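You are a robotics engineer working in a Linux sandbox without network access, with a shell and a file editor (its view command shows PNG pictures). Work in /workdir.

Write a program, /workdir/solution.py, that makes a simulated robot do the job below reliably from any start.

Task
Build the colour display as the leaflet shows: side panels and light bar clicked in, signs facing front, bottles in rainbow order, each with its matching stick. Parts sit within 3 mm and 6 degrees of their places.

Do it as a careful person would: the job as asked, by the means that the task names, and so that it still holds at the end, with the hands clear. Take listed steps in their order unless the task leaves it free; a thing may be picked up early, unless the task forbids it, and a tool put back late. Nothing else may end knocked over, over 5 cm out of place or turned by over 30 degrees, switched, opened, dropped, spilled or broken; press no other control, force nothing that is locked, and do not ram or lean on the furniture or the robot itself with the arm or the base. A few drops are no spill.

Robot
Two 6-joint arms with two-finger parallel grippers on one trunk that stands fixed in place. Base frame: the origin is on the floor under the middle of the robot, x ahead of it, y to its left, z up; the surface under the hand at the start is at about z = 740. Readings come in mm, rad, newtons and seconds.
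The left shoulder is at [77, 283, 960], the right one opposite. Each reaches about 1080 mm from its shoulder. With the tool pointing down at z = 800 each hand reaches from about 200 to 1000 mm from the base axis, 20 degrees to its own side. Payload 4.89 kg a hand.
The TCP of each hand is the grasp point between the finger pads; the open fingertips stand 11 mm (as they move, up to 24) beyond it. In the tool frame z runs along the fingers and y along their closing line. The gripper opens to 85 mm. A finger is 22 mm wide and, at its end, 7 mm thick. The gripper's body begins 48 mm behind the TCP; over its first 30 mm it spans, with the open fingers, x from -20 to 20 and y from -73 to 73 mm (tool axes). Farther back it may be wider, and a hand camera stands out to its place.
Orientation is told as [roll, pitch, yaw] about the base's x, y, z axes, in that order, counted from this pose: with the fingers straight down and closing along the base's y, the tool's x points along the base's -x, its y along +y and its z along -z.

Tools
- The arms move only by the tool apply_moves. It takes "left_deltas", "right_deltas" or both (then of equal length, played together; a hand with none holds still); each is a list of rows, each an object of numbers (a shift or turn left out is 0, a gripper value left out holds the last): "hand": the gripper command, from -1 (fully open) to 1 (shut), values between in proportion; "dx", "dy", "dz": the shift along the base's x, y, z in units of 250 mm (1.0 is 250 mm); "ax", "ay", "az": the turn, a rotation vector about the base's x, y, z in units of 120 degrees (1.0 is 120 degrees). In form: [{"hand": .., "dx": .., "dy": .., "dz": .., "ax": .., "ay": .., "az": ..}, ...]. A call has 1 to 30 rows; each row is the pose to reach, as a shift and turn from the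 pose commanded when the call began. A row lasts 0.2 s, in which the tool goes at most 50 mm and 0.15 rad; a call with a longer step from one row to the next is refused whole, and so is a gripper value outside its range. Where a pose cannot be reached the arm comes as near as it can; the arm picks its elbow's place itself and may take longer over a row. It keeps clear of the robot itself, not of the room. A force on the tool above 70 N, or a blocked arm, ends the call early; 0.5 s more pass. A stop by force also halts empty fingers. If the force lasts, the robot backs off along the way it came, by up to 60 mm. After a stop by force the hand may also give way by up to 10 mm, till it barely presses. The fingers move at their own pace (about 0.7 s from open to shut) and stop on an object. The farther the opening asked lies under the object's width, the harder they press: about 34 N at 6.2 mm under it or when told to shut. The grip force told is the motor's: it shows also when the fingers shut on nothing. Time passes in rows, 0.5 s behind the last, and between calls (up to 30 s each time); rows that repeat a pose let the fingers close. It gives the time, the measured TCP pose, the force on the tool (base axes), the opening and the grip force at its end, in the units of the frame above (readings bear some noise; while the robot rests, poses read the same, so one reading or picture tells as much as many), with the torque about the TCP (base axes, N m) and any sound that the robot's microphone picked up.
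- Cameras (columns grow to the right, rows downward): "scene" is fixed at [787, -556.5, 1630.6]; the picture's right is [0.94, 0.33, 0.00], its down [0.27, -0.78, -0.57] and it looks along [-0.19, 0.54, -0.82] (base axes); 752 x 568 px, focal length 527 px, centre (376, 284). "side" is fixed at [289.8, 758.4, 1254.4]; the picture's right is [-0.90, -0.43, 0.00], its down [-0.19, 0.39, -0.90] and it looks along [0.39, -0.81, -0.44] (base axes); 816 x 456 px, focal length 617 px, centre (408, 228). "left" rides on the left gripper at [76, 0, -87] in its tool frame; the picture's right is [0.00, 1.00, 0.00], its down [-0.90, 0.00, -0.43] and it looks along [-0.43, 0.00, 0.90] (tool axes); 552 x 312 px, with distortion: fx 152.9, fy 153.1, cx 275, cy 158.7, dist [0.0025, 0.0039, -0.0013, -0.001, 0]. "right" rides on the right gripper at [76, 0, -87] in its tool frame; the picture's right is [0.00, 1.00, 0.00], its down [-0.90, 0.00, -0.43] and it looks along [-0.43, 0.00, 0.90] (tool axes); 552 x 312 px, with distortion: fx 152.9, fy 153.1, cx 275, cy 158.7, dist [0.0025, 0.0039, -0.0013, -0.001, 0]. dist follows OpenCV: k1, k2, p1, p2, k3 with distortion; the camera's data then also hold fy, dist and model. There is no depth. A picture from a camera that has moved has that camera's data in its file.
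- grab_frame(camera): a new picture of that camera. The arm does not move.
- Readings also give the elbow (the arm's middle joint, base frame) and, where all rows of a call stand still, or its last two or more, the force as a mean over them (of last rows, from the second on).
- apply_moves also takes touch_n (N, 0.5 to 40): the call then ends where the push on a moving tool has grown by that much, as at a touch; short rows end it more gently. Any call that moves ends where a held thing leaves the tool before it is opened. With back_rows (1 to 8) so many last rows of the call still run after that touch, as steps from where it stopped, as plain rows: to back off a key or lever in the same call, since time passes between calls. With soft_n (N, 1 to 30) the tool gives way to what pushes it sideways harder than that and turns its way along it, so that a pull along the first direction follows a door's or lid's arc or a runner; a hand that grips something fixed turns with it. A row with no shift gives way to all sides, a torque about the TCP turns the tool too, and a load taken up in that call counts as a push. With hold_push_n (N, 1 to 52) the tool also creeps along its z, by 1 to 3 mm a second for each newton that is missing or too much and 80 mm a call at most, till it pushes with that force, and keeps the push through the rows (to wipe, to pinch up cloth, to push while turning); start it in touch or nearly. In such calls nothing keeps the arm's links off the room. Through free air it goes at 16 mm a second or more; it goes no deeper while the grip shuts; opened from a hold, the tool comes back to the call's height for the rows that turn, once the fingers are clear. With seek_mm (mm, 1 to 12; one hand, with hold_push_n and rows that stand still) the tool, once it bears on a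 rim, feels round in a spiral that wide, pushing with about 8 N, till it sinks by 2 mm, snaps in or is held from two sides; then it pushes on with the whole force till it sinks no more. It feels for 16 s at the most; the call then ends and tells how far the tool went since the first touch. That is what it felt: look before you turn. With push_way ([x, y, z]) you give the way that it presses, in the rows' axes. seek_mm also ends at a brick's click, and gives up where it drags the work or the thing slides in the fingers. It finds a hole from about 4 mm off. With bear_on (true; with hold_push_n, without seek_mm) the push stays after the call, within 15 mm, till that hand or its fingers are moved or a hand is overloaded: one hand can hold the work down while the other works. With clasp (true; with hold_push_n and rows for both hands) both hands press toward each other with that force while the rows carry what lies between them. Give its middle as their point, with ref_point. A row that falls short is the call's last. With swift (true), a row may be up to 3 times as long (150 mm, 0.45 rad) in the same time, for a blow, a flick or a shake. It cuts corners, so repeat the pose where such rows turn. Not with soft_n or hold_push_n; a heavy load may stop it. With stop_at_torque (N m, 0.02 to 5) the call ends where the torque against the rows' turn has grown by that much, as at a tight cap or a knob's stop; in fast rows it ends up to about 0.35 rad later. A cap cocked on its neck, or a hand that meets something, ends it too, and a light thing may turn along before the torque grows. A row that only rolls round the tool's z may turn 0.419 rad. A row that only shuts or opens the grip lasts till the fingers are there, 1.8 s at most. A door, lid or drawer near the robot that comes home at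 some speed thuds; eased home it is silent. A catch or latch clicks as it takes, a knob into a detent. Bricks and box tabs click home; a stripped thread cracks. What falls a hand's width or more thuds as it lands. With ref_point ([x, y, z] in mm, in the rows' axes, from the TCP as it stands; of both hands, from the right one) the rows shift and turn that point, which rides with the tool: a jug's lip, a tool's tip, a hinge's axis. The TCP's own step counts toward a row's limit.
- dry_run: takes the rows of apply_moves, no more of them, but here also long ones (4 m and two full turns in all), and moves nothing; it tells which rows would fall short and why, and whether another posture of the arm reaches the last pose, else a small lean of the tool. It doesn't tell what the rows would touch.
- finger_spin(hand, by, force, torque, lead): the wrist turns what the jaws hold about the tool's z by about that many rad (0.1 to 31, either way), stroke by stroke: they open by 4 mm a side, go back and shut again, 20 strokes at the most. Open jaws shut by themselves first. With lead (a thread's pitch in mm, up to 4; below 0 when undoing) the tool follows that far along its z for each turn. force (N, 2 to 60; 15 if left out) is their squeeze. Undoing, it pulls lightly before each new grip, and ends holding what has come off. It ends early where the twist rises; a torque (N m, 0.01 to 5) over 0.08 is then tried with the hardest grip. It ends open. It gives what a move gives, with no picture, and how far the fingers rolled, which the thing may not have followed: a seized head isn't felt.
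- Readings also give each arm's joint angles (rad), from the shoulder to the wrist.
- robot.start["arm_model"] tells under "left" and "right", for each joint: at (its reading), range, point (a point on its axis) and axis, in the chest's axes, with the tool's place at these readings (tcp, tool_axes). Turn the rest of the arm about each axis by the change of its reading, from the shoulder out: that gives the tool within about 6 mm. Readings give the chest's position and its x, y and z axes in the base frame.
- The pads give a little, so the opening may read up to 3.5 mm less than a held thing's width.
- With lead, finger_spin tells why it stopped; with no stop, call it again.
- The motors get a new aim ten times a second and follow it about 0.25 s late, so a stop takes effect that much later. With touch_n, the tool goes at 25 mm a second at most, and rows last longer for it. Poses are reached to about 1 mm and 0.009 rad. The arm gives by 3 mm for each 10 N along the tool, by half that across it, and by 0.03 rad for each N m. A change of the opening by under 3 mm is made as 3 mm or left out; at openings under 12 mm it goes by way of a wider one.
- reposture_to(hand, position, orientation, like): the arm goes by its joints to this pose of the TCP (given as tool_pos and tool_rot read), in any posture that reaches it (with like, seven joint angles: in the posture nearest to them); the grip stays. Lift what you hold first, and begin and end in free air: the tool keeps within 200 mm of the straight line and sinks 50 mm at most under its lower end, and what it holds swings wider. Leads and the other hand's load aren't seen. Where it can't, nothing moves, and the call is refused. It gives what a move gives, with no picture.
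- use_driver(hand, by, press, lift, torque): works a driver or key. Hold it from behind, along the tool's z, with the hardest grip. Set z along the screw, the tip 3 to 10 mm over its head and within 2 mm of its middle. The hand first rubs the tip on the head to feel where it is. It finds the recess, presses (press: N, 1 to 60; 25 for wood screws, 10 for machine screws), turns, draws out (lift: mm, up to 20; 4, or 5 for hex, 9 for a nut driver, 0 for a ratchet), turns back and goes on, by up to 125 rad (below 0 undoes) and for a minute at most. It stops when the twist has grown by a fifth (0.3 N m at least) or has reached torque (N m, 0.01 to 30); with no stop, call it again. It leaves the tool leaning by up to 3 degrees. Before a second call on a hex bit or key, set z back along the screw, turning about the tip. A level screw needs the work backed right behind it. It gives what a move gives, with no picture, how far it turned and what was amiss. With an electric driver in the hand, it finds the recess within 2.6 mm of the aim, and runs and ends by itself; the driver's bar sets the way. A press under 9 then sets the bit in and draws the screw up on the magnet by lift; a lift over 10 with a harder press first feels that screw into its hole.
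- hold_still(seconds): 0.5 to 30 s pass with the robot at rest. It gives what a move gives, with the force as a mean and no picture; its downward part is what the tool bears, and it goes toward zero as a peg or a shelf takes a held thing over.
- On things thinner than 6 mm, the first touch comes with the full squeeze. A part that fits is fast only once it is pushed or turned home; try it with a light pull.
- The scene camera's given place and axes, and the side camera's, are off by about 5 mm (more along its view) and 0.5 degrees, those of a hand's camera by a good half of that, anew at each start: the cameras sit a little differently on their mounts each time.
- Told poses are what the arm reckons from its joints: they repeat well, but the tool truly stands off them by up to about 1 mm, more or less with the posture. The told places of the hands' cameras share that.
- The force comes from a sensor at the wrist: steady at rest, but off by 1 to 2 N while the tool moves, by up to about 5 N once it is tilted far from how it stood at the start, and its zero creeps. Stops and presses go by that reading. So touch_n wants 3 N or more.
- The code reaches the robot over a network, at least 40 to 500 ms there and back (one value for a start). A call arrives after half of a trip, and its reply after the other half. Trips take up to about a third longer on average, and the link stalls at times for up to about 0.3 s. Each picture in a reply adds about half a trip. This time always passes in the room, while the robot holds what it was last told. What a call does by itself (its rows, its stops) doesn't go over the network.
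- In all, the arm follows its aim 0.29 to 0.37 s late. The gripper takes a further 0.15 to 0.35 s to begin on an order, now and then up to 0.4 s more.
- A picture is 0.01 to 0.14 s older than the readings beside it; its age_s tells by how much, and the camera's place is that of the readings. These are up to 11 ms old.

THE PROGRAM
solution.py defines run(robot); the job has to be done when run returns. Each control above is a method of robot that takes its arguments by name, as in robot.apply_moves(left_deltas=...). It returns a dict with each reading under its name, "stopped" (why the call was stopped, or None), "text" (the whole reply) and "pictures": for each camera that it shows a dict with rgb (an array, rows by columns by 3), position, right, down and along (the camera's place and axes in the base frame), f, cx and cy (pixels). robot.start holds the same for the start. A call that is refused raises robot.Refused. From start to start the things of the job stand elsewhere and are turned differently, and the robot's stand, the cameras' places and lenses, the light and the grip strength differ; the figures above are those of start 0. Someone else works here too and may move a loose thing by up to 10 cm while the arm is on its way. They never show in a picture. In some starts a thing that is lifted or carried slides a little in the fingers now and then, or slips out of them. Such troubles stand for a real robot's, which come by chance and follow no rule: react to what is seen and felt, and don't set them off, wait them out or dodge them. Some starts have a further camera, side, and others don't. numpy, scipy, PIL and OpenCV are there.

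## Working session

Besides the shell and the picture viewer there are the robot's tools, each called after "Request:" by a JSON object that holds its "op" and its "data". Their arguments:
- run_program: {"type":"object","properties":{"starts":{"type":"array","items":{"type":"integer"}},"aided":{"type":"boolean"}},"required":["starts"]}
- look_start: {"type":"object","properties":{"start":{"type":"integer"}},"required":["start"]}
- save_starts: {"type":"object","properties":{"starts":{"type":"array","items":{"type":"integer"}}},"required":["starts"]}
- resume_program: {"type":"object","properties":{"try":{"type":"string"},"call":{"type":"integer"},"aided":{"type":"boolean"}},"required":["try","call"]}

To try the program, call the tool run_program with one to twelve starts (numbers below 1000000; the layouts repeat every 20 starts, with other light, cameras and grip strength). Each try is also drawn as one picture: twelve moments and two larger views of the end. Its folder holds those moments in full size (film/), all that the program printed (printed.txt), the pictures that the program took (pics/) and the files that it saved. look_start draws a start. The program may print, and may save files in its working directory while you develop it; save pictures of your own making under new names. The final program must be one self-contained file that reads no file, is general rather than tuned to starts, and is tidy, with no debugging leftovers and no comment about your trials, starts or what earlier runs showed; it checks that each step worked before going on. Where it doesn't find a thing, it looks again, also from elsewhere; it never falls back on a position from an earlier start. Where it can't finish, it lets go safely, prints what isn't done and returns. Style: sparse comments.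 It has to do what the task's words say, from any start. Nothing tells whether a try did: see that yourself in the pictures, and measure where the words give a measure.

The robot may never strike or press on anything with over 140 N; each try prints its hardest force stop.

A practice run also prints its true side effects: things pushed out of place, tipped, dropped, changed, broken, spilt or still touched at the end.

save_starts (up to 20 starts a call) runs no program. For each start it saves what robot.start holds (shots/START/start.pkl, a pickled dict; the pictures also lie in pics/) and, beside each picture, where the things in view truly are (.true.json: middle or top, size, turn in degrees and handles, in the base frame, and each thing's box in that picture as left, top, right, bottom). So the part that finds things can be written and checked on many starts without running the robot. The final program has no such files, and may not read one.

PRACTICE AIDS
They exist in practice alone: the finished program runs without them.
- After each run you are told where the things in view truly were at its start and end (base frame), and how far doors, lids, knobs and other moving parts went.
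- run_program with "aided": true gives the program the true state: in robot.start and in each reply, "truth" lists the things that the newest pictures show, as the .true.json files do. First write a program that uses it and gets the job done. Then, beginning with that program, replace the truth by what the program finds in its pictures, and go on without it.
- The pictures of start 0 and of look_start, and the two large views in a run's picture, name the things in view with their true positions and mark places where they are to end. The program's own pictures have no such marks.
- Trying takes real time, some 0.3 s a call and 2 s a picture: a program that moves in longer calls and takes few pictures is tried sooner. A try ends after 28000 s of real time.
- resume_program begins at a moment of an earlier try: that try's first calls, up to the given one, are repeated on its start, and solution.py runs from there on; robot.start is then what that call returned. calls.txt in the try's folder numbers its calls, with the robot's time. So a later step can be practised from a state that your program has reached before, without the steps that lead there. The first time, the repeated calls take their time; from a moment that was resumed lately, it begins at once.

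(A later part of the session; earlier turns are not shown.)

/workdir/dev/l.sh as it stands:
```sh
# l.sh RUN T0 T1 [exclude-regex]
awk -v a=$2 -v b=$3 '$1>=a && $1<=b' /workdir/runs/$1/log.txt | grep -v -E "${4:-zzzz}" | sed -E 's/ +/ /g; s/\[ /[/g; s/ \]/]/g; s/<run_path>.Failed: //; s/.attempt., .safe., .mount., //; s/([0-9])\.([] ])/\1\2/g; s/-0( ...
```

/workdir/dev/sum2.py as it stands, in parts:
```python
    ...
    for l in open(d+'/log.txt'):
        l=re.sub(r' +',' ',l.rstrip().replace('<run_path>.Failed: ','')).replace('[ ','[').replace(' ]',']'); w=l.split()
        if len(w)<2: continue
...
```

Request:
{"op": "run_program", "data": {"starts": [160,161,163,164,165,167], "aided": true}}

```text
start 160: the program ran to its end; ended at 861 s after 351 calls; force stops 0; side effects: none; picture: runs/051_start160/film.png
truly, at the start (base frame, mm): upper display shelf middle [829.0, 0.0, 756.0], turned -90.0 degrees; header sign middle [845.0, -278.0, 809.0], turned -90.0 degrees; red tester bottle middle [707.0, 210.0, 784.0], turned -115.0 degrees; orange tester bottle middle [642.0, 290.0, 784.0], turned -78.0 degrees; yellow tester bottle middle [707.0, 265.0, 784.0], turned -91.0 degrees; red tester stick middle [630.0, -333.0, 788.0], turned -90.0 degrees; orange tester stick middle [680.0, -264.0, 788.0], turned -90.0 degrees; yellow tester stick middle [630.0, -195.0, 788.0], turned -90.0 degrees; green tester bottle middle [642.0, 345.0, 784.0], turned -104.0 degrees; blue tester bottle middle [707.0, 320.0, 784.0], turned -67.0 degrees; purple tester bottle middle [642.0, 185.0, 784.0], turned -80.0 degrees; pink tester bottle middle [642.0, 235.0, 784.0], turned -93.0 degrees; green tester stick middle [630.0, -287.0, 788.0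], turned -90.0 degrees; blue tester stick middle [680.0, -218.0, 788.0], turned -90.0 degrees; purple tester stick middle [680.0, -310.0, 788.0], turned -90.0 degrees; pink tester stick middle [630.0, -241.0, 788.0], turned -90.0 degrees
truly, at the end (base frame, mm): upper display shelf middle [737.0, 0.0, 830.0], turned -90.0 degrees; header sign middle [756.0, 1.0, 885.0], turned -90.0 degrees; red tester bottle middle [707.0, 210.0, 784.0], turned -115.0 degrees; orange tester bottle middle [642.0, 290.0, 784.0], turned -78.0 degrees; yellow tester bottle middle [707.0, 265.0, 784.0], turned -91.0 degrees; red tester stick middle [630.0, -333.0, 788.0], turned -90.0 degrees; orange tester stick middle [680.0, -264.0, 788.0], turned -90.0 degrees; yellow tester stick middle [630.0, -195.0, 788.0], turned -90.0 degrees; green tester bottle middle [642.0, 345.0, 784.0], turned -104.0 degrees; blue tester bottle middle [707.0, 320.0, 784.0], turned -67.0 degrees; purple tester bottle middle [642.0, 185.0, 784.0], turned -80.0 degrees; pink tester bottle middle [642.0, 235.0, 784.0], turned -93.0 degrees; green tester stick middle [630.0, -287.0, 788.0], turned -90.0 degrees; blue tester stick middle [680.0, -218.0, 788.0], turned -90.0 degrees; purple tester stick middle [680.0, -310.0, 788.0], turned -90.0 degrees; pink tester stick middle [630.0, -241.0, 788.0], turned -90.0 degrees
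light bar: dropped
shelf: dropped
header sign: dropped
Not done: red bottle, orange bottle, yellow bottle, red stick, orange stick, yellow stick, green bottle, blue bottle, purple bottle, pink bottle, green stick, blue stick, purple stick, pink stick, front sign

start 161: the program ran to its end; ended at 692 s after 298 calls; force stops 0; side effects: none; picture: runs/051_start161/film.png
truly, at the start (base frame, mm): upper display shelf middle [829.0, -50.0, 756.0], turned -90.0 degrees; header sign middle [845.0, -328.0, 809.0], turned -90.0 degrees; red tester bottle middle [707.0, 160.0, 784.0], turned -115.0 degrees; orange tester bottle middle [642.0, 240.0, 784.0], turned -78.0 degrees; yellow tester bottle middle [707.0, 215.0, 784.0], turned -91.0 degrees; red tester stick middle [630.0, -383.0, 788.0], turned -90.0 degrees; orange tester stick middle [680.0, -314.0, 788.0], turned -90.0 degrees; yellow tester stick middle [630.0, -245.0, 788.0], turned -90.0 degrees; green tester bottle middle [642.0, 295.0, 784.0], turned -104.0 degrees; blue tester bottle middle [707.0, 270.0, 784.0], turned -67.0 degrees; purple tester bottle middle [642.0, 135.0, 784.0], turned -80.0 degrees; pink tester bottle middle [642.0, 185.0, 784.0], turned -93.0 degrees; green tester stick middle [630.0, -337.0, 788.0], turned -90.0 degrees; blue tester stick middle [680.0, -268.0, 788.0], turned -90.0 degrees; purple tester stick middle [680.0, -360.0, 788.0], turned -90.0 degrees; pink tester stick middle [630.0, -291.0, 788.0], turned -90.0 degrees
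truly, at the end (base frame, mm): upper display shelf middle [737.0, -51.0, 830.0], turned -90.0 degrees; header sign middle [756.0, -51.0, 885.0], turned -90.0 degrees; red tester bottle middle [707.0, 160.0, 784.0], turned -115.0 degrees; orange tester bottle middle [642.0, 240.0, 784.0], turned -78.0 degrees; yellow tester bottle middle [707.0, 215.0, 784.0], turned -91.0 degrees; red tester stick middle [631.0, -383.0, 788.0], turned -90.0 degrees; orange tester stick middle [681.0, -314.0, 788.0], turned -90.0 degrees; yellow tester stick middle [631.0, -245.0, 788.0], turned -90.0 degrees; green tester bottle middle [642.0, 295.0, 784.0], turned -104.0 degrees; blue tester bottle middle [707.0, 270.0, 784.0], turned -67.0 degrees; purple tester bottle middle [642.0, 135.0, 784.0], turned -80.0 degrees; pink tester bottle middle [642.0, 185.0, 784.0], turned -93.0 degrees; green tester stick middle [631.0, -337.0, 788.0], turned -90.0 degrees; blue tester stick middle [681.0, -268.0, 788.0], turned -90.0 degrees; purple tester stick middle [681.0, -360.0, 788.0], turned -90.0 degrees; pink tester stick middle [631.0, -291.0, 788.0], turned -90.0 degrees
right side panel: it left the fingers
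light bar: dropped
header sign: dropped
Not done: red bottle, orange bottle, yellow bottle, red stick, orange stick, yellow stick, green bottle, blue bottle, purple bottle, pink bottle, green stick, blue stick, purple stick, pink stick, front sign

start 163: the program ran to its end; ended at 538 s after 225 calls; force stops 0; side effects: none; picture: runs/051_start163/film.png
truly, at the start (base frame, mm): upper display shelf middle [779.0, -50.0, 756.0], turned -90.0 degrees; header sign middle [795.0, -328.0, 809.0], turned -90.0 degrees; red tester bottle middle [657.0, 160.0, 784.0], turned -115.0 degrees; orange tester bottle middle [592.0, 240.0, 784.0], turned -78.0 degrees; yellow tester bottle middle [657.0, 215.0, 784.0], turned -91.0 degrees; red tester stick middle [580.0, -383.0, 788.0], turned -90.0 degrees; orange tester stick middle [630.0, -314.0, 788.0], turned -90.0 degrees; yellow tester stick middle [580.0, -245.0, 788.0], turned -90.0 degrees; green tester bottle middle [592.0, 295.0, 784.0], turned -104.0 degrees; blue tester bottle middle [657.0, 270.0, 784.0], turned -67.0 degrees; purple tester bottle middle [592.0, 135.0, 784.0], turned -80.0 degrees; pink tester bottle middle [592.0, 185.0, 784.0], turned -93.0 degrees; green tester stick middle [580.0, -337.0, 788.0], turned -90.0 degrees; blue tester stick middle [630.0, -268.0, 788.0], turned -90.0 degrees; purple tester stick middle [630.0, -360.0, 788.0], turned -90.0 degrees; pink tester stick middle [580.0, -291.0, 788.0], turned -90.0 degrees
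truly, at the end (base frame, mm): upper display shelf middle [687.0, -49.0, 830.0], turned -90.0 degrees; header sign middle [706.0, -49.0, 885.0], turned -90.0 degrees; red tester bottle middle [657.0, 160.0, 784.0], turned -115.0 degrees; orange tester bottle middle [592.0, 240.0, 784.0], turned -78.0 degrees; yellow tester bottle middle [657.0, 215.0, 784.0], turned -91.0 degrees; red tester stick middle [580.0, -383.0, 788.0], turned -90.0 degrees; orange tester stick middle [630.0, -314.0, 788.0], turned -90.0 degrees; yellow tester stick middle [580.0, -245.0, 788.0], turned -90.0 degrees; green tester bottle middle [592.0, 295.0, 784.0], turned -104.0 degrees; blue tester bottle middle [657.0, 270.0, 784.0], turned -67.0 degrees; purple tester bottle middle [592.0, 135.0, 784.0], turned -80.0 degrees; pink tester bottle middle [592.0, 185.0, 784.0], turned -93.0 degrees; green tester stick middle [580.0, -337.0, 788.0], turned -90.0 degrees; blue tester stick middle [630.0, -268.0, 788.0], turned -90.0 degrees; purple tester stick middle [630.0, -360.0, 788.0], turned -90.0 degrees; pink tester stick middle [580.0, -291.0, 788.0], turned -90.0 degrees
light bar: dropped
header sign: dropped
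Not done: red bottle, orange bottle, yellow bottle, red stick, orange stick, yellow stick, green bottle, blue bottle, purple bottle, pink bottle, green stick, blue stick, purple stick, pink stick, front sign

start 164: the program ran to its end; ended at 891 s after 369 calls; force stops 0; side effects: none; picture: runs/051_start164/film.png
truly, at the start (base frame, mm): upper display shelf middle [679.0, -100.0, 756.0], turned -90.0 degrees; header sign middle [695.0, -378.0, 809.0], turned -90.0 degrees; red tester bottle middle [557.0, 110.0, 784.0], turned -115.0 degrees; orange tester bottle middle [492.0, 190.0, 784.0], turned -78.0 degrees; yellow tester bottle middle [557.0, 165.0, 784.0], turned -91.0 degrees; red tester stick middle [481.0, -433.0, 788.0], turned -90.0 degrees; orange tester stick middle [530.0, -364.0, 788.0], turned -90.0 degrees; yellow tester stick middle [480.0, -295.0, 788.0], turned -90.0 degrees; green tester bottle middle [492.0, 245.0, 784.0], turned -104.0 degrees; blue tester bottle middle [557.0, 220.0, 784.0], turned -67.0 degrees; purple tester bottle middle [492.0, 85.0, 784.0], turned -80.0 degrees; pink tester bottle middle [492.0, 135.0, 784.0], turned -93.0 degrees; green tester stick middle [480.0, -387.0, 788.0], turned -90.0 degrees; blue tester stick middle [530.0, -318.0, 788.0], turned -90.0 degrees; purple tester stick middle [530.0, -410.0, 788.0], turned -90.0 degrees; pink tester stick middle [480.0, -341.0, 788.0], turned -90.0 degrees
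truly, at the end (base frame, mm): upper display shelf middle [586.0, -100.0, 830.0], turned -91.0 degrees; header sign middle [600.0, -101.0, 885.0], turned -91.0 degrees; red tester bottle middle [557.0, 110.0, 784.0], turned -115.0 degrees; orange tester bottle middle [492.0, 190.0, 784.0], turned -78.0 degrees; yellow tester bottle middle [557.0, 165.0, 784.0], turned -91.0 degrees; red tester stick middle [481.0, -433.0, 788.0], turned -90.0 degrees; orange tester stick middle [531.0, -364.0, 788.0], turned -90.0 degrees; yellow tester stick middle [481.0, -295.0, 788.0], turned -90.0 degrees; green tester bottle middle [492.0, 245.0, 784.0], turned -104.0 degrees; blue tester bottle middle [557.0, 220.0, 784.0], turned -67.0 degrees; purple tester bottle middle [492.0, 85.0, 784.0], turned -80.0 degrees; pink tester bottle middle [492.0, 135.0, 784.0], turned -93.0 degrees; green tester stick middle [481.0, -387.0, 788.0], turned -90.0 degrees; blue tester stick middle [531.0, -318.0, 788.0], turned -90.0 degrees; purple tester stick middle [531.0, -410.0, 788.0], turned -90.0 degrees; pink tester stick middle [481.0, -341.0, 788.0], turned -90.0 degrees
right side panel: dropped
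light bar: dropped
shelf: dropped
header sign: dropped
header sign: it had to be drawn to where there is more room
Not done: header sign, red bottle, orange bottle, yellow bottle, red stick, orange stick, yellow stick, green bottle, blue bottle, purple bottle, pink bottle, green stick, blue stick, purple stick, pink stick, front sign

start 165: the program ran to its end; ended at 817 s after 337 calls; force stops 0; side effects: none; picture: runs/051_start165/film.png
truly, at the start (base frame, mm): upper display shelf middle [729.0, -50.0, 756.0], turned -90.0 degrees; header sign middle [745.0, -328.0, 809.0], turned -90.0 degrees; red tester bottle middle [607.0, 160.0, 784.0], turned -115.0 degrees; orange tester bottle middle [542.0, 240.0, 784.0], turned -78.0 degrees; yellow tester bottle middle [607.0, 215.0, 784.0], turned -91.0 degrees; red tester stick middle [530.0, -383.0, 788.0], turned -90.0 degrees; orange tester stick middle [580.0, -314.0, 788.0], turned -90.0 degrees; yellow tester stick middle [530.0, -245.0, 788.0], turned -90.0 degrees; green tester bottle middle [542.0, 295.0, 784.0], turned -104.0 degrees; blue tester bottle middle [607.0, 270.0, 784.0], turned -67.0 degrees; purple tester bottle middle [542.0, 135.0, 784.0], turned -80.0 degrees; pink tester bottle middle [542.0, 185.0, 784.0], turned -93.0 degrees; green tester stick middle [530.0, -337.0, 788.0], turned -90.0 degrees; blue tester stick middle [580.0, -268.0, 788.0], turned -90.0 degrees; purple tester stick middle [580.0, -360.0, 788.0], turned -90.0 degrees; pink tester stick middle [530.0, -291.0, 788.0], turned -90.0 degrees
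truly, at the end (base frame, mm): upper display shelf middle [636.0, -51.0, 830.0], turned -90.0 degrees; header sign middle [655.0, -51.0, 885.0], turned -91.0 degrees; red tester bottle middle [607.0, 160.0, 784.0], turned -115.0 degrees; orange tester bottle middle [542.0, 240.0, 784.0], turned -78.0 degrees; yellow tester bottle middle [607.0, 215.0, 784.0], turned -91.0 degrees; red tester stick middle [531.0, -383.0, 788.0], turned -90.0 degrees; orange tester stick middle [581.0, -314.0, 788.0], turned -90.0 degrees; yellow tester stick middle [531.0, -245.0, 788.0], turned -90.0 degrees; green tester bottle middle [542.0, 295.0, 784.0], turned -104.0 degrees; blue tester bottle middle [607.0, 270.0, 784.0], turned -67.0 degrees; purple tester bottle middle [542.0, 135.0, 784.0], turned -80.0 degrees; pink tester bottle middle [542.0, 185.0, 784.0], turned -93.0 degrees; green tester stick middle [531.0, -337.0, 788.0], turned -90.0 degrees; blue tester stick middle [581.0, -268.0, 788.0], turned -90.0 degrees; purple tester stick middle [581.0, -360.0, 788.0], turned -90.0 degrees; pink tester stick middle [531.0, -291.0, 788.0], turned -90.0 degrees
light bar: dropped
shelf: it isn't where it was
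shelf: dropped
header sign: dropped
Not done: red bottle, orange bottle, yellow bottle, red stick, orange stick, yellow stick, green bottle, blue bottle, purple bottle, pink bottle, green stick, blue stick, purple stick, pink stick, front sign

start 167: the program ran to its end; ended at 1722 s after 633 calls; force stops 0; side effects: none; picture: runs/051_start167/film.png
truly, at the start (base frame, mm): upper display shelf middle [779.0, 0.0, 756.0], turned -90.0 degrees; header sign middle [795.0, -278.0, 809.0], turned -90.0 degrees; red tester bottle middle [657.0, 210.0, 784.0], turned -115.0 degrees; orange tester bottle middle [592.0, 290.0, 784.0], turned -78.0 degrees; yellow tester bottle middle [657.0, 265.0, 784.0], turned -91.0 degrees; red tester stick middle [580.0, -333.0, 788.0], turned -90.0 degrees; orange tester stick middle [630.0, -264.0, 788.0], turned -90.0 degrees; yellow tester stick middle [580.0, -195.0, 788.0], turned -90.0 degrees; green tester bottle middle [592.0, 345.0, 784.0], turned -104.0 degrees; blue tester bottle middle [657.0, 320.0, 784.0], turned -67.0 degrees; purple tester bottle middle [592.0, 185.0, 784.0], turned -80.0 degrees; pink tester bottle middle [592.0, 235.0, 784.0], turned -93.0 degrees; green tester stick middle [580.0, -287.0, 788.0], turned -90.0 degrees; blue tester stick middle [630.0, -218.0, 788.0], turned -90.0 degrees; purple tester stick middle [630.0, -310.0, 788.0], turned -90.0 degrees; pink tester stick middle [580.0, -241.0, 788.0], turned -90.0 degrees
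truly, at the end (base frame, mm): upper display shelf middle [687.0, 0.0, 830.0], turned -90.0 degrees; header sign middle [92.0, 210.0, 48.0], turned -39.0 degrees; red tester bottle middle [657.0, 210.0, 784.0], turned -115.0 degrees; orange tester bottle middle [592.0, 290.0, 784.0], turned -78.0 degrees; yellow tester bottle middle [657.0, 265.0, 784.0], turned -91.0 degrees; red tester stick middle [581.0, -333.0, 788.0], turned -90.0 degrees; orange tester stick middle [631.0, -264.0, 788.0], turned -90.0 degrees; yellow tester stick middle [581.0, -195.0, 788.0], turned -90.0 degrees; green tester bottle middle [592.0, 345.0, 784.0], turned -104.0 degrees; blue tester bottle middle [657.0, 320.0, 784.0], turned -67.0 degrees; purple tester bottle middle [592.0, 185.0, 784.0], turned -80.0 degrees; pink tester bottle middle [592.0, 235.0, 784.0], turned -93.0 degrees; green tester stick middle [581.0, -287.0, 788.0], turned -90.0 degrees; blue tester stick middle [631.0, -218.0, 788.0], turned -90.0 degrees; purple tester stick middle [631.0, -310.0, 788.0], turned -90.0 degrees; pink tester stick middle [581.0, -241.0, 788.0], turned -90.0 degrees
light bar: it left the fingers
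light bar: dropped
light bar: it doesn't go in
light bar: it isn't to be seen
header sign: dropped
header sign: the fingers met something
header sign: it left the fingers
header sign: it isn't to be seen
Not done: light bar, header sign, red bottle, orange bottle, yellow bottle, red stick, orange stick, yellow stick, green bottle, blue bottle, purple bottle, pink bottle, green stick, blue stick, purple stick, pink stick, front sign
```

```bash
cd /workdir; for r in runs/051*; do echo == $r; grep -E 'DROP|RECOVERED|RESULT|TROUBLE|BUG' $r/log.txt | sed -E 's/ +/ /g; s/<run_path>.Failed: //; s/\[.attempt.*//' | cut -c1-110; done
```

```text
== runs/051_start160
155 RESULT right side panel True
187 RESULT left side panel True
210 DROP light bar [ -6.9 -129.2 26. 0. -0. 0.2]
210 TROUBLE dropped 
422 RECOVERED light bar 
443 RESULT light bar True
469 DROP shelf [67.6 0.4 74.1 -0.1 -0. -0.2]
469 TROUBLE dropped 
608 RECOVERED shelf ERR [-0.6 -0.2 -0.2] tilt 0/0.5
622 RESULT shelf True
646 DROP header sign [ 112.5 -165.5 60. -0.2 -0.2 0.1]
646 TROUBLE dropped 
744 RECOVERED header sign ERR [ 0.1 -2. -0.8] tilt 0/0.6
752 DROP header sign [ 105.7 -143.4 76.9 -0. -0.3 0.1]
752 TROUBLE dropped 
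848 RECOVERED header sign ERR [ 0.6 -1.5 -0.4] tilt 1/0.4
861 RESULT header sign True
== runs/051_start161
143 TROUBLE it left the fingers 
247 RECOVERED right side panel 
288 RESULT right side panel True
325 RESULT left side panel True
350 DROP light bar [ 17. -82.6 26.1 -0. -0.1 -0.2]
350 TROUBLE dropped 
408 RECOVERED light bar 
453 RESULT light bar True
485 RESULT shelf True
508 DROP header sign [ 104.9 -143.4 72.5 -0. 0.1 0.1]
508 TROUBLE dropped 
607 RECOVERED header sign ERR [-0.2 0.2 0.1] tilt 0/0.3
614 DROP header sign [ 127.4 -210.7 59.1 -0.4 -0.5 -0.1]
614 TROUBLE dropped 
675 RECOVERED header sign ERR [0. 0.1 0. ] tilt 0/0.1
692 RESULT header sign True
== runs/051_start163
161 RESULT right side panel True
190 RESULT left side panel True
214 DROP light bar [ -15.1 -105.9 26.3 0.1 0.2 0.1]
214 TROUBLE dropped 
279 RECOVERED light bar 
302 RESULT light bar True
335 RESULT shelf True
359 DROP header sign [ 111.9 -165.7 59.2 -0.1 0.1 -0. ]
359 TROUBLE dropped 
420 RECOVERED header sign ERR [-0.7 0. -0.6] tilt 0/0.1
424 DROP header sign [ 112.2 -165.8 80.6 -0.2 -0.2 0. ]
424 TROUBLE dropped 
524 RECOVERED header sign ERR [-0.3 0.8 -0.2] tilt 0/0.7
538 RESULT header sign True
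== runs/051_start164
138 DROP right side panel [65.3 12.1 31.3 0.3 -0.1 0.2]
138 TROUBLE dropped 
249 RECOVERED right side panel 
318 RESULT right side panel True
356 RESULT left side panel True
378 DROP light bar [ 31.8 -237.7 75.6 -0.2 -0.6 0.7]
378 TROUBLE dropped 
437 RECOVERED light bar 
460 RESULT light bar True
481 DROP shelf [79.5 0.5 74.3 0.1 0. 0. ]
481 TROUBLE dropped 
546 RECOVERED shelf ERR [ 0. -0. -0.4] tilt 0/0.1
560 RESULT shelf True
584 DROP header sign [ 87.4 -83.1 86.8 0.2 -0.2 0. ]
584 TROUBLE dropped 
665 TROUBLE it had to be drawn to where there is more room 
800 RECOVERED header sign ERR [ 0.2 -0.9 0.4] tilt 1/1.4
808 DROP header sign [ 67.7 -49.1 105.2 -0. -0.1 -0.2]
808 TROUBLE dropped 
876 RECOVERED header sign ERR [-0.1 0.2 1.9] tilt 6/6.1
891 RESULT header sign True
== runs/051_start165
160 RESULT right side panel True
193 RESULT left side panel True
216 DROP light bar [ 21.2 -215. 73.6 0. -0.5 0.4]
216 TROUBLE dropped 
281 RECOVERED light bar 
374 RESULT light bar True
384 TROUBLE it isn't where it was 
535 DROP shelf [62.3 12.6 76.1 -0. -0.2 -0.1]
535 TROUBLE dropped 
555 RESULT shelf True
587 DROP header sign [ 97.6 -120.4 86.7 0.1 -0.2 -0.3]
587 TROUBLE dropped 
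720 RECOVERED header sign ERR [-0. 0.9 -0.4] tilt 1/1.2
727 DROP header sign [ 70.8 -70.1 103.3 -0.5 -0.3 0.1]
727 TROUBLE dropped 
796 RECOVERED header sign ERR [-0.7 2.5 1.4] tilt 5/5.0
816 RESULT header sign True
== runs/051_start167
161 RESULT right side panel True
197 RESULT left side panel True
217 TROUBLE it left the fingers 
286 DROP light bar [ 40.2 -83.2 26. 0. -0. -0. ]
286 TROUBLE dropped 
354 RECOVERED light bar 
430 TROUBLE it doesn't go in 
543 TROUBLE it isn't to be seen 
664 TROUBLE it isn't to be seen 
789 TROUBLE it isn't to be seen 
912 TROUBLE it isn't to be seen 
935 RESULT light bar False
971 RESULT shelf True
997 DROP header sign [ 86. -83.2 86.9 -0.2 -0.6 -0.2]
997 TROUBLE dropped 
1053 TROUBLE the fingers met something 
1210 RECOVERED header sign ERR [-0.6 -0.6 2.4] tilt 21/20.5
1217 DROP header sign [ 85.6 -83.1 85.2 -0. -0.3 0.1]
1217 TROUBLE dropped 
1321 TROUBLE it left the fingers 
1418 TROUBLE it isn't to be seen 
1555 TROUBLE it isn't to be seen 
1689 TROUBLE it isn't to be seen 
1722 RESULT header sign False
```

```bash
cd /workdir; bash dev/l.sh 051_start167 286 545 'NOREACH|tester|fit ' | cut -c1-190 | head -60; cat dev/pics.py
```

```text
286 DROP light bar [40.2 -83.2 26 0 0 0]
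286 TROUBLE dropped ['mount', 'put', 'put', 'travel', 'follow']
289 MOUNT light bar [40.2 -83.2 26 0 0 0]
289 SEEK light bar
307 search [([612.0, -18.0, 752.0, 0.0, -0.0, -1.0], 0.68), ([612.0, 43.0, 752.0, 0.0, -0.0, 9.0], 0.36), ([612.0, -81.0, 752.0, 0.0, -0.0, -5.0], 0.36)]
307 search [([626.0, -19.0, 793.0, 178.0, 37.0, -2.0], 0.86), ([595.0, -18.0, 783.0, -173.0, 70.0, -175.0], 0.84), ([601.0, -59.0, 751.0, 81.0, -5.0, 52.0], 0.54)]
307 search [([799.0, -259.0, 892.0, 1.0, -26.0, -98.0], 0.5), ([800.0, -186.0, 851.0, 52.0, 76.0, 60.0], 0.44), ([796.0, -236.0, 893.0, 13.0, -7.0, -2.0], 0.41)]
307 SPOT light bar True [-32.6 -16.2 14.9 0.3 9.2 179.5] 
352 GRIP left light bar 14.9 [-35.8 -19.3 20 0.4 -0.2 -0.7] [0 0.1 29.4 -0.2 -0.4 -90] 
354 RECOVERED light bar 
361 DAB light bar [0 0] [0 -0.5 22.9 0.1 0.1 -0.3] [-0.5 -0.3 0.3] 
374 HELD light bar [0 0.1 28.3 -0.2 1 -89.7] 
374 INSPECT light bar [0 0.1 28.3 -0.2 1 -89.7] 
378 DAB light bar [0 0] [-0.4 0.2 22.5 -0.2 -0.1 -0.1] [-0.5 0.5 -0.5] 
392 HELD light bar [0 0.8 27.6 -0.2 1.8 -89.7] 
392 INSPECT light bar [0 0.8 27.6 -0.2 1.8 -89.7] 
397 DAB light bar [0 0] [0.1 -0.6 18 -0.1 0 -0.1] [-0.7 0.3 1.4] 
410 HELD light bar [0 2.3 41.6 -0.4 0.9 -89.6] 
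410 INSPECT light bar [0 2.3 41.6 -0.4 0.9 -89.6] 
416 DAB light bar [0 0] [0.2 -0.1 10.2 0 0 -0.2] [-0.7 -1.1 -0.4] 
430 HELD light bar [0.2 2.1 41.6 -0.2 0.9 -89.6] 
430 INSPECT light bar [0.2 2.1 41.6 -0.2 0.9 -89.6] 
430 TROUBLE it doesn't go in ['mount', 'put', 'put']
435 SAYS left stopped in row 4 (left hand): the held thing left the tool; the commanded pose is now the measured one
437 MOUNT light bar [-35.7 -22.6 23.3 -1 -0.3 -1]
437 SEEK light bar
447 OFF right [581.8 68 879.4 0 -10 0.1] [-1.4 1.23 -0.75] [0 0.01 0.01] [-0.1 -0.9 -0.4]
461 search [([492.0, 316.0, 752.0, 0.0, 0.0, -41.0], 0.41), ([866.0, -168.0, 752.0, 0.0, 0.0, -84.0], 0.37), ([863.0, -171.0, 752.0, 0.0, 0.0, -7.0], 0.36)]
461 search [([794.0, -175.0, 819.0, -4.0, -12.0, 118.0], 0.5), ([785.0, -162.0, 839.0, -109.0, -81.0, -132.0], 0.47), ([886.0, -172.0, 772.0, 89.0, -8.0, -88.0], 0.42)]
461 search [([823.0, -174.0, 793.0, 81.0, -3.0, 78.0], 0.45), ([787.0, -176.0, 831.0, -177.0, -9.0, -73.0], 0.4), ([851.0, -178.0, 787.0, 94.0, -1.0, 28.0], 0.39)]
461 SPOT light bar False [-35.6 -22.4 23.6 -1 -0.3 -0.9] 
543 search [([846.0, -168.0, 752.0, 0.0, 0.0, -84.0], 0.14), ([483.0, 269.0, 752.0, 0.0, 0.0, -20.0], 0.12), ([472.0, 230.0, 752.0, 0.0, -0.0, -3.0], 0.12)]
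543 search [([454.0, 260.0, 788.0, 91.0, -9.0, 131.0], 0.19), ([464.0, 270.0, 793.0, 110.0, 8.0, 38.0], 0.19), ([448.0, 278.0, 776.0, 102.0, -8.0, 63.0], 0.17)]
543 search [([474.0, 265.0, 790.0, 102.0, 15.0, 2.0], 0.21), ([469.0, 236.0, 785.0, 93.0, -16.0, 154.0], 0.2), ([461.0, 81.0, 756.0, 87.0, -2.0, 35.0], 0.17)]
543 SPOT light bar False [-35.6 -22.4 23.6 -1 -0.3 -0.9] 
543 TROUBLE it isn't to be seen ['mount', 'seek']
from h import *
V=load2(sys.argv[1]); R=[list(map(float,a.split('-'))) for a in sys.argv[2:]]
ims=[]
for k,v in V.items():
    if any(a<v.t<b for a,b in R):
        im=v.rgb[::-1,::-1].copy(); cv2.putText(im,'%d t%d'%(k,v.t),(2,14),0,.5,(255,255,0)); ims.append(im)
save('a',tile(ims,3))
```

```bash
cd /workdir; bash dev/l.sh 051_start167 997 1325 'NOREACH|tester|fit |search' | cut -c1-190 | head -60
```

```text
997 MOVED header sign [-67 193 -26] -90.0 19
997 DROP header sign [86 -83.2 86.9 -0.2 -0.6 -0.2]
997 TROUBLE dropped ['mount', 'put', 'put', 'travel', 'follow']
997 MOUNT header sign [86 -83.2 86.9 -0.2 -0.6 -0.2]
997 SEEK header sign
1015 SPOT header sign True [99.5 -85.5 -1 -0.3 -18.6 0] ERR [0.7 0 -0.4] tilt 19/18.6
1053 STOP right [-0.9 -0.8 0.8] [-0.46 0.65 3.66]
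1053 TROUBLE the fingers met something ['mount', 'take']
1056 MOUNT header sign [99.1 -84.5 -0.4 0.2 -18.6 0.1]
1056 SEEK header sign
1073 SPOT header sign False [99.2 -84.6 -0.3 0.2 -18.6 0] ERR [0.5 0.3 -0.7] tilt 18/18.6
1164 SPOT header sign True [99 -84.9 -0.9 0 -18.1 0] ERR [0.8 0.2 -1.1] tilt 18/18.1
1208 MOVED header sign [2 0 0] -90.0 21
1208 GRIP right header sign 4.0 [102.1 -86.6 3.3 -1.2 -20.6 -0.3] [0 0 117 0 0 90] ERR [-0.5 -0.5 2.3] tilt 21/20.6
1210 RECOVERED header sign ERR [-0.6 -0.6 2.4] tilt 21/20.5
1217 MOVED header sign [-11 282 -85] -91.0 90
1217 SAYS right heard: thud
1217 DROP header sign [85.6 -83.1 85.2 0 -0.3 0.1]
1217 TROUBLE dropped ['mount', 'put', 'put', 'travel', 'follow']
1217 MOUNT header sign [85.6 -83.1 85.2 0 -0.3 0.1]
1217 SEEK header sign
1235 SPOT header sign True [81.5 5.8 0 -4.7 89.3 -5.6] ERR [2.6 0.2 -1.1] tilt 90/89.3
1286 WAYS raise left 22 [2 95 107] [0 19 -4 -45 0 180] [834 104 769 -45 -1 0] 10
1298 STOP left [-1.5 -0.1 1] [-0.17 2.12 3.05]
1301 MOVED header sign [-2 -6 2] -91.0 90
1308 MOVED header sign [-1 -22 55] -91.0 90
1309 MOVED header sign [0 -6 6] -91.0 90
1310 GRIP left header sign 4.0 [79.1 4.6 0.9 7.1 89.3 7.1] [0 107.4 107 -90 -90 0] ERR [3.2 34 -63.2] tilt 90/89.3
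1321 SAYS left stopped in row 27 (left hand): the held thing left the tool; the commanded pose is now the measured one
1321 TROUBLE it left the fingers ['mount', 'take', 'take_fallen', 'bring', 'pass_over', 'travel', 'follow', 'follow', 'play', 'read']
1321 MOUNT header sign [-26.3 40 59.9 44.9 -0.2 11.2]
1321 SEEK header sign
```

```bash
cd /workdir/dev; python3 pics.py 051_start167 289-376; cp ../v/a.png ../v/b.png; python3 pics.py 051_start167 437-462
```

```text
(no output)
```

View /workdir/v/b.png

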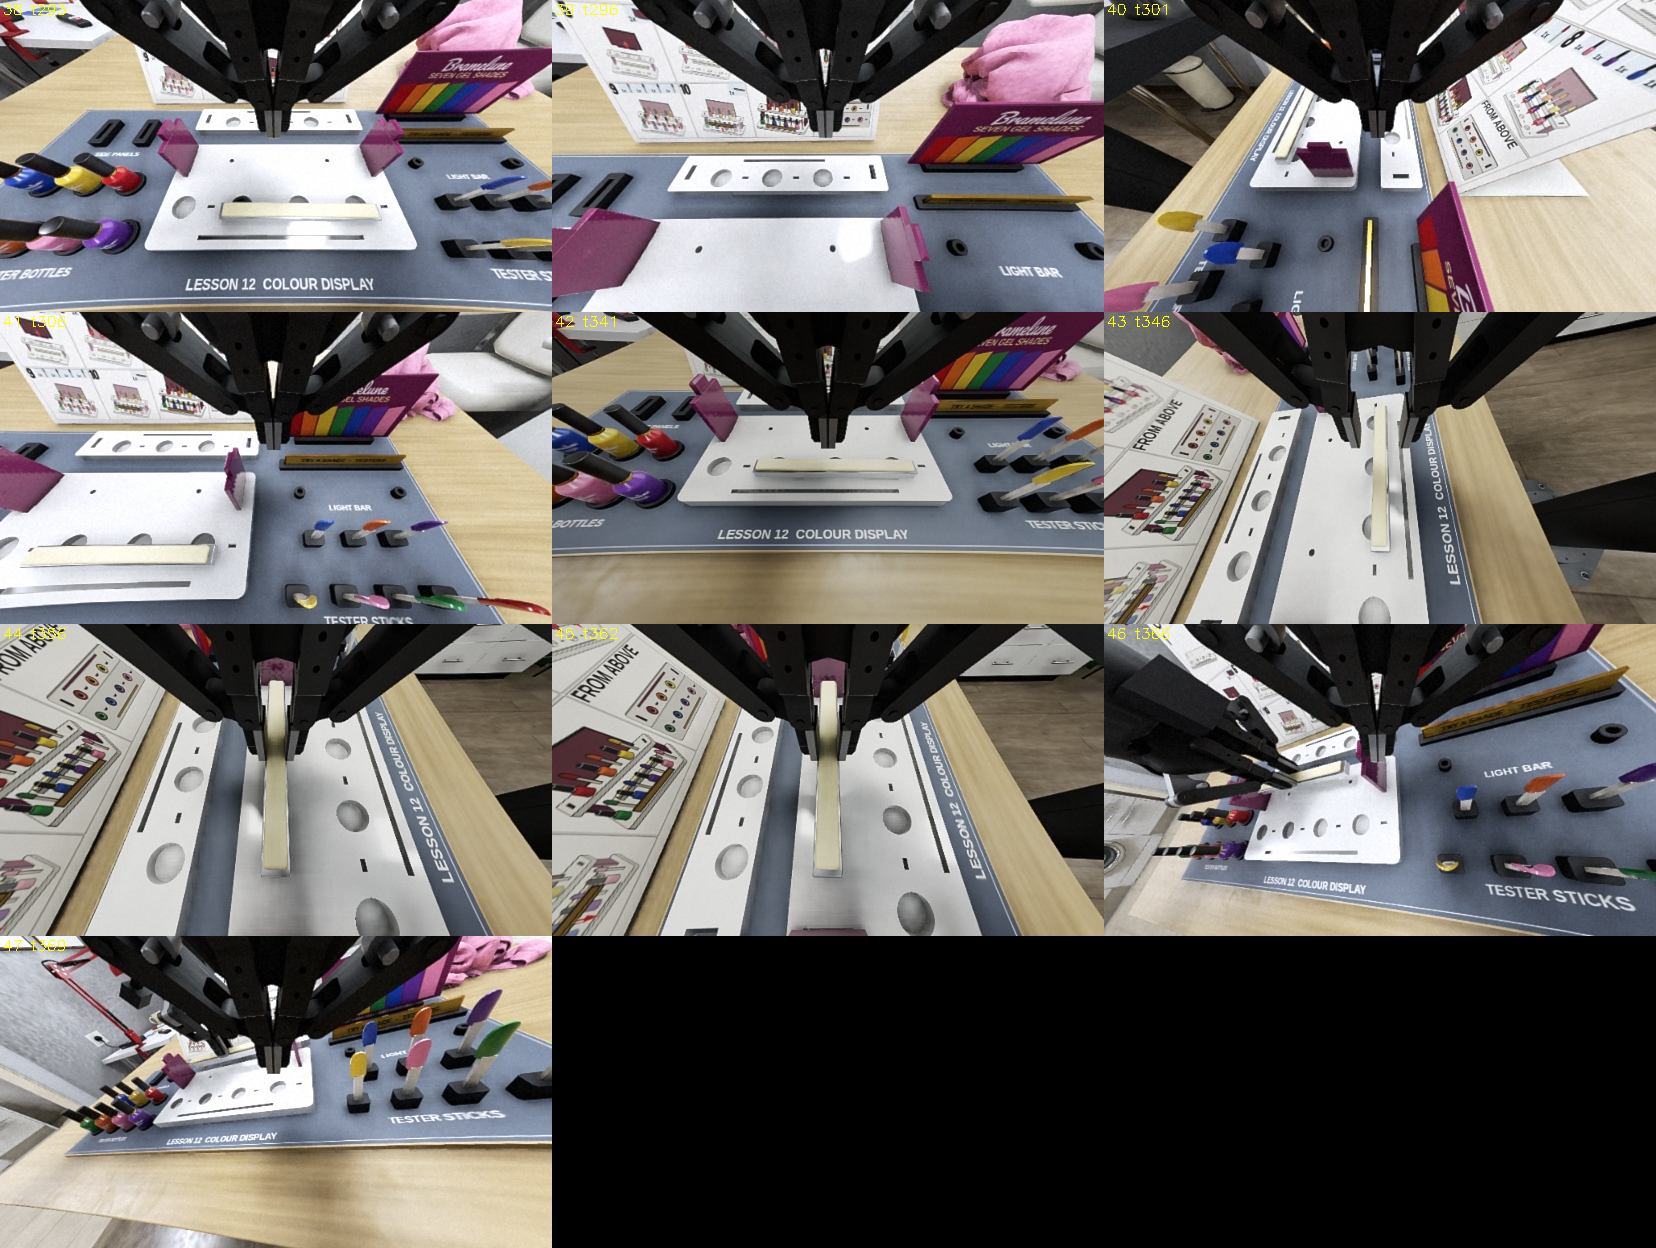

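View /workdir/v/a.png

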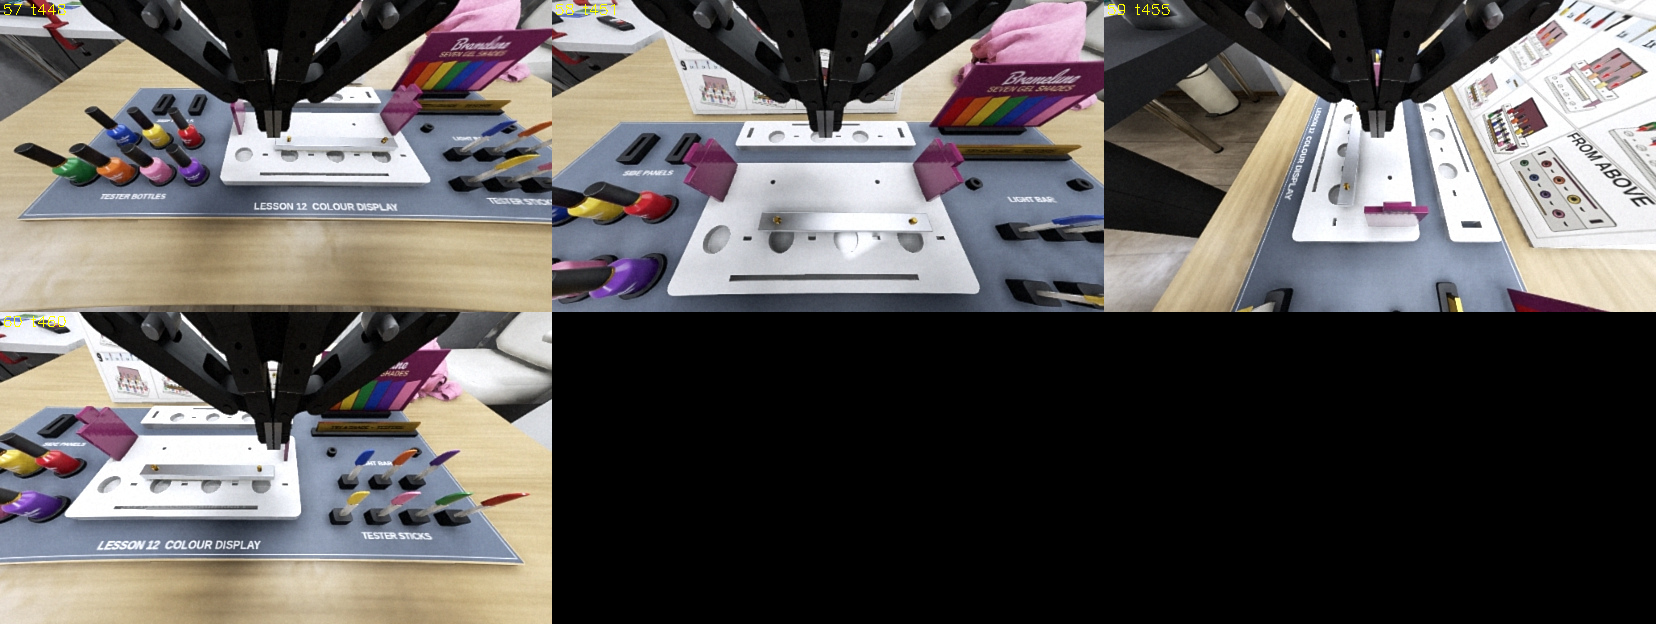

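```bash
cd /workdir/dev; ls -t | head -40 | tr '\n' ' '; echo; cat h.py; cat hs.py; cat ed.py
```

```text
b_shelf.py chk.py tp.py db.sh stock.py rs.sh hs.py spots.py res.py pics.py t1.py h.py t3.py t2.py z_drop.py sum2.py slips.py l.sh sum.py mk.sh names.py t.py lab.py inh.py ed.py e3.py e2.py m0.py e1.py lib1.py cal4.py ba.npy ba.py vis.py lib0.py 
import glob,pickle,time,sys
exec(''.join(open(f).read() for f in sorted(glob.glob('/workdir/src/[a-y]_*.py'))))
from vis import save,tile,up
np.set_printoptions(precision=2,suppress=True,linewidth=170)
class FH:
    def __init__(s): s.mount=np.eye(4); s.balance=np.ones(3)
def load(run):
    H={'left':FH(),'right':FH()}; V={}
    for p in pickle.load(open(f'/workdir/runs/{run}/shots.pkl','rb')):
        if p['cam'] not in H: continue
        if isinstance(p['rgb'],bytes): p['rgb']=cv2.imdecode(np.frombuffer(p['rgb'],np.uint8),1)[...,::-1]
        T=np.eye(4); T[:3,:3]=p['tR']; T[:3,3]=p['tp']
        g=[(gripper(round(w)),P) for P,w in p['hands'].values()] if 'hands' in p else [(gripper(round(p['w'])),T)]
        v=View(p,H[p['cam']],g); v.tool=T; v.truth={t['name']:t for t in p.get('truth') or []}; v.name=p['name']; V[p['name']]=v
    return H,V
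def e6(T): return np.r_[T[:3,3],Rotation.from_matrix(T[:3,:3]).as_euler('xyz',degrees=True)]
def draw(v,shape,T,others=(),s=3,crop=True,pad=15,reach=1.5):
    im=up(v.rgb.clip(0,255).astype(np.uint8),s); S=list(outline(v,shape,T,others))
    e=find_edges(v,S,inv(v.pose)@T,reach); uv=v.project(apply(T,e[:,:3]))
    for a,b,w in zip(uv,e[:,3:5],e[:,7]):
        a=tuple(((a+.5)*s-.5).round().astype(int)); b=tuple(((b+.5)*s-.5).round().astype(int))
        if w>.3: cv2.line(im,a,b,(255,255,0),1)
        cv2.circle(im,a,1 if s>3 else 0,(0,255,0) if w>.3 else (255,0,0),-1)
    if crop:
        q=v.project(apply(T,shape.skin)); lo=(q.min(0)-pad).clip(0).astype(int)*s; hi=(q.max(0)+pad).astype(int)*s; im=im[lo[1]:hi[1],lo[0]:hi[0]]
    return im[::-1,::-1].copy()
RUNS9=(('009_start13',(647,0)),('009_start2',(697,50)),('009_start9',(697,-150)),('009_start18',(647,-100)))
def cal9(run,b):
    H,V=load(run)
    for s in H: T,sh=calibrate(H[s],[V[s[0]+'c%d'%i] for i in range(5)],pose([*b,749]))
    return H,V,T
BOT=dict(red=(10,210),yellow=(10,265),blue=(10,320),purple=(-55,185),pink=(-55,235),orange=(-55,290),green=(-55,345))
STK=dict(yellow=(-68,-195),pink=(-68,-241),green=(-68,-287),red=(-68,-333),blue=(-18,-218),orange=(-18,-264),purple=(-18,-310))
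def load2(run):
    S=pickle.load(open(f'/workdir/runs/{run}/shots.pkl','rb')); H,V=load(run)
    for k,(m,b) in S[-1]['mounts'].items(): H[k].mount,H[k].balance=m,b
    for p in S: V[p['name']].poses=p['poses']; V[p['name']].t=p['t']; V[p['name']].cam=p['cam']
    return V
_b=Part('base',BASE,None,(0,0,0),0); PARTS={p.name:p for p in [_b]+leaflet(_b)}
def things(v,without=None): return [(PARTS[n].shape,T) for n,T in v.poses.items() if n!=without and T is not None]
class J(Job):
    def __init__(s,V,i):
        s.base=PARTS['base']; s.parts=[p for p in PARTS.values() if p is not s.base]; s.holders=[]; s.board=[(BOARD,V[22].poses['base'])]
        for n,T in V[i].poses.items(): PARTS[n].pose=T
        for p in s.parts:
            if p.holder and V[22].poses[p.name] is not None: s.holders.append((p.holder,V[22].poses[p.name]))
import sys; sys.path.insert(0,'dev')
exec(open('dev/h.py').read())
CACHE={}
def setup(run,ids,firstrun=None):
    for r in (run,firstrun or run):
        if r not in CACHE: CACHE[r]=load2(r)
    V,V0=CACHE[run],CACHE[firstrun or run]; first=V0[22].poses
    j=J.__new__(J); j.base=PARTS['base']; j.parts=[p for p in PARTS.values() if p is not j.base]
    for n,T in V[ids[0]].poses.items(): PARTS[n].pose=T
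    j.holders=[(p.holder,first[p.name]) for p in j.parts if p.holder and first[p.name] is not None]; j.board=[(BOARD,first['base'])]; j.first_sight=[V0[k] for k in (7,8,9,10,11,17,18,19,20,21)],[(PARTS[n].shape,T) for n,T in first.items() if T is not None]
    for p in j.parts: p.home=first[p.name]
    return j,[V[k] for k in ids]
def ed(f,*pairs):
    p='/workdir/src/'+f; s=open(p).read()
    for a,b in zip(pairs[::2],pairs[1::2]):
        if isinstance(a,tuple):
            assert s.count(a[0])==1,(s.count(a[0]),a[0]); i=s.index(a[0]); j=s.index(a[1],i+1) if a[1] else len(s); s=s[:i]+b+s[j:]
        else:
            assert s.count(a)==1,(s.count(a),a); s=s.replace(a,b)
    open(p,'w').write(s)
```

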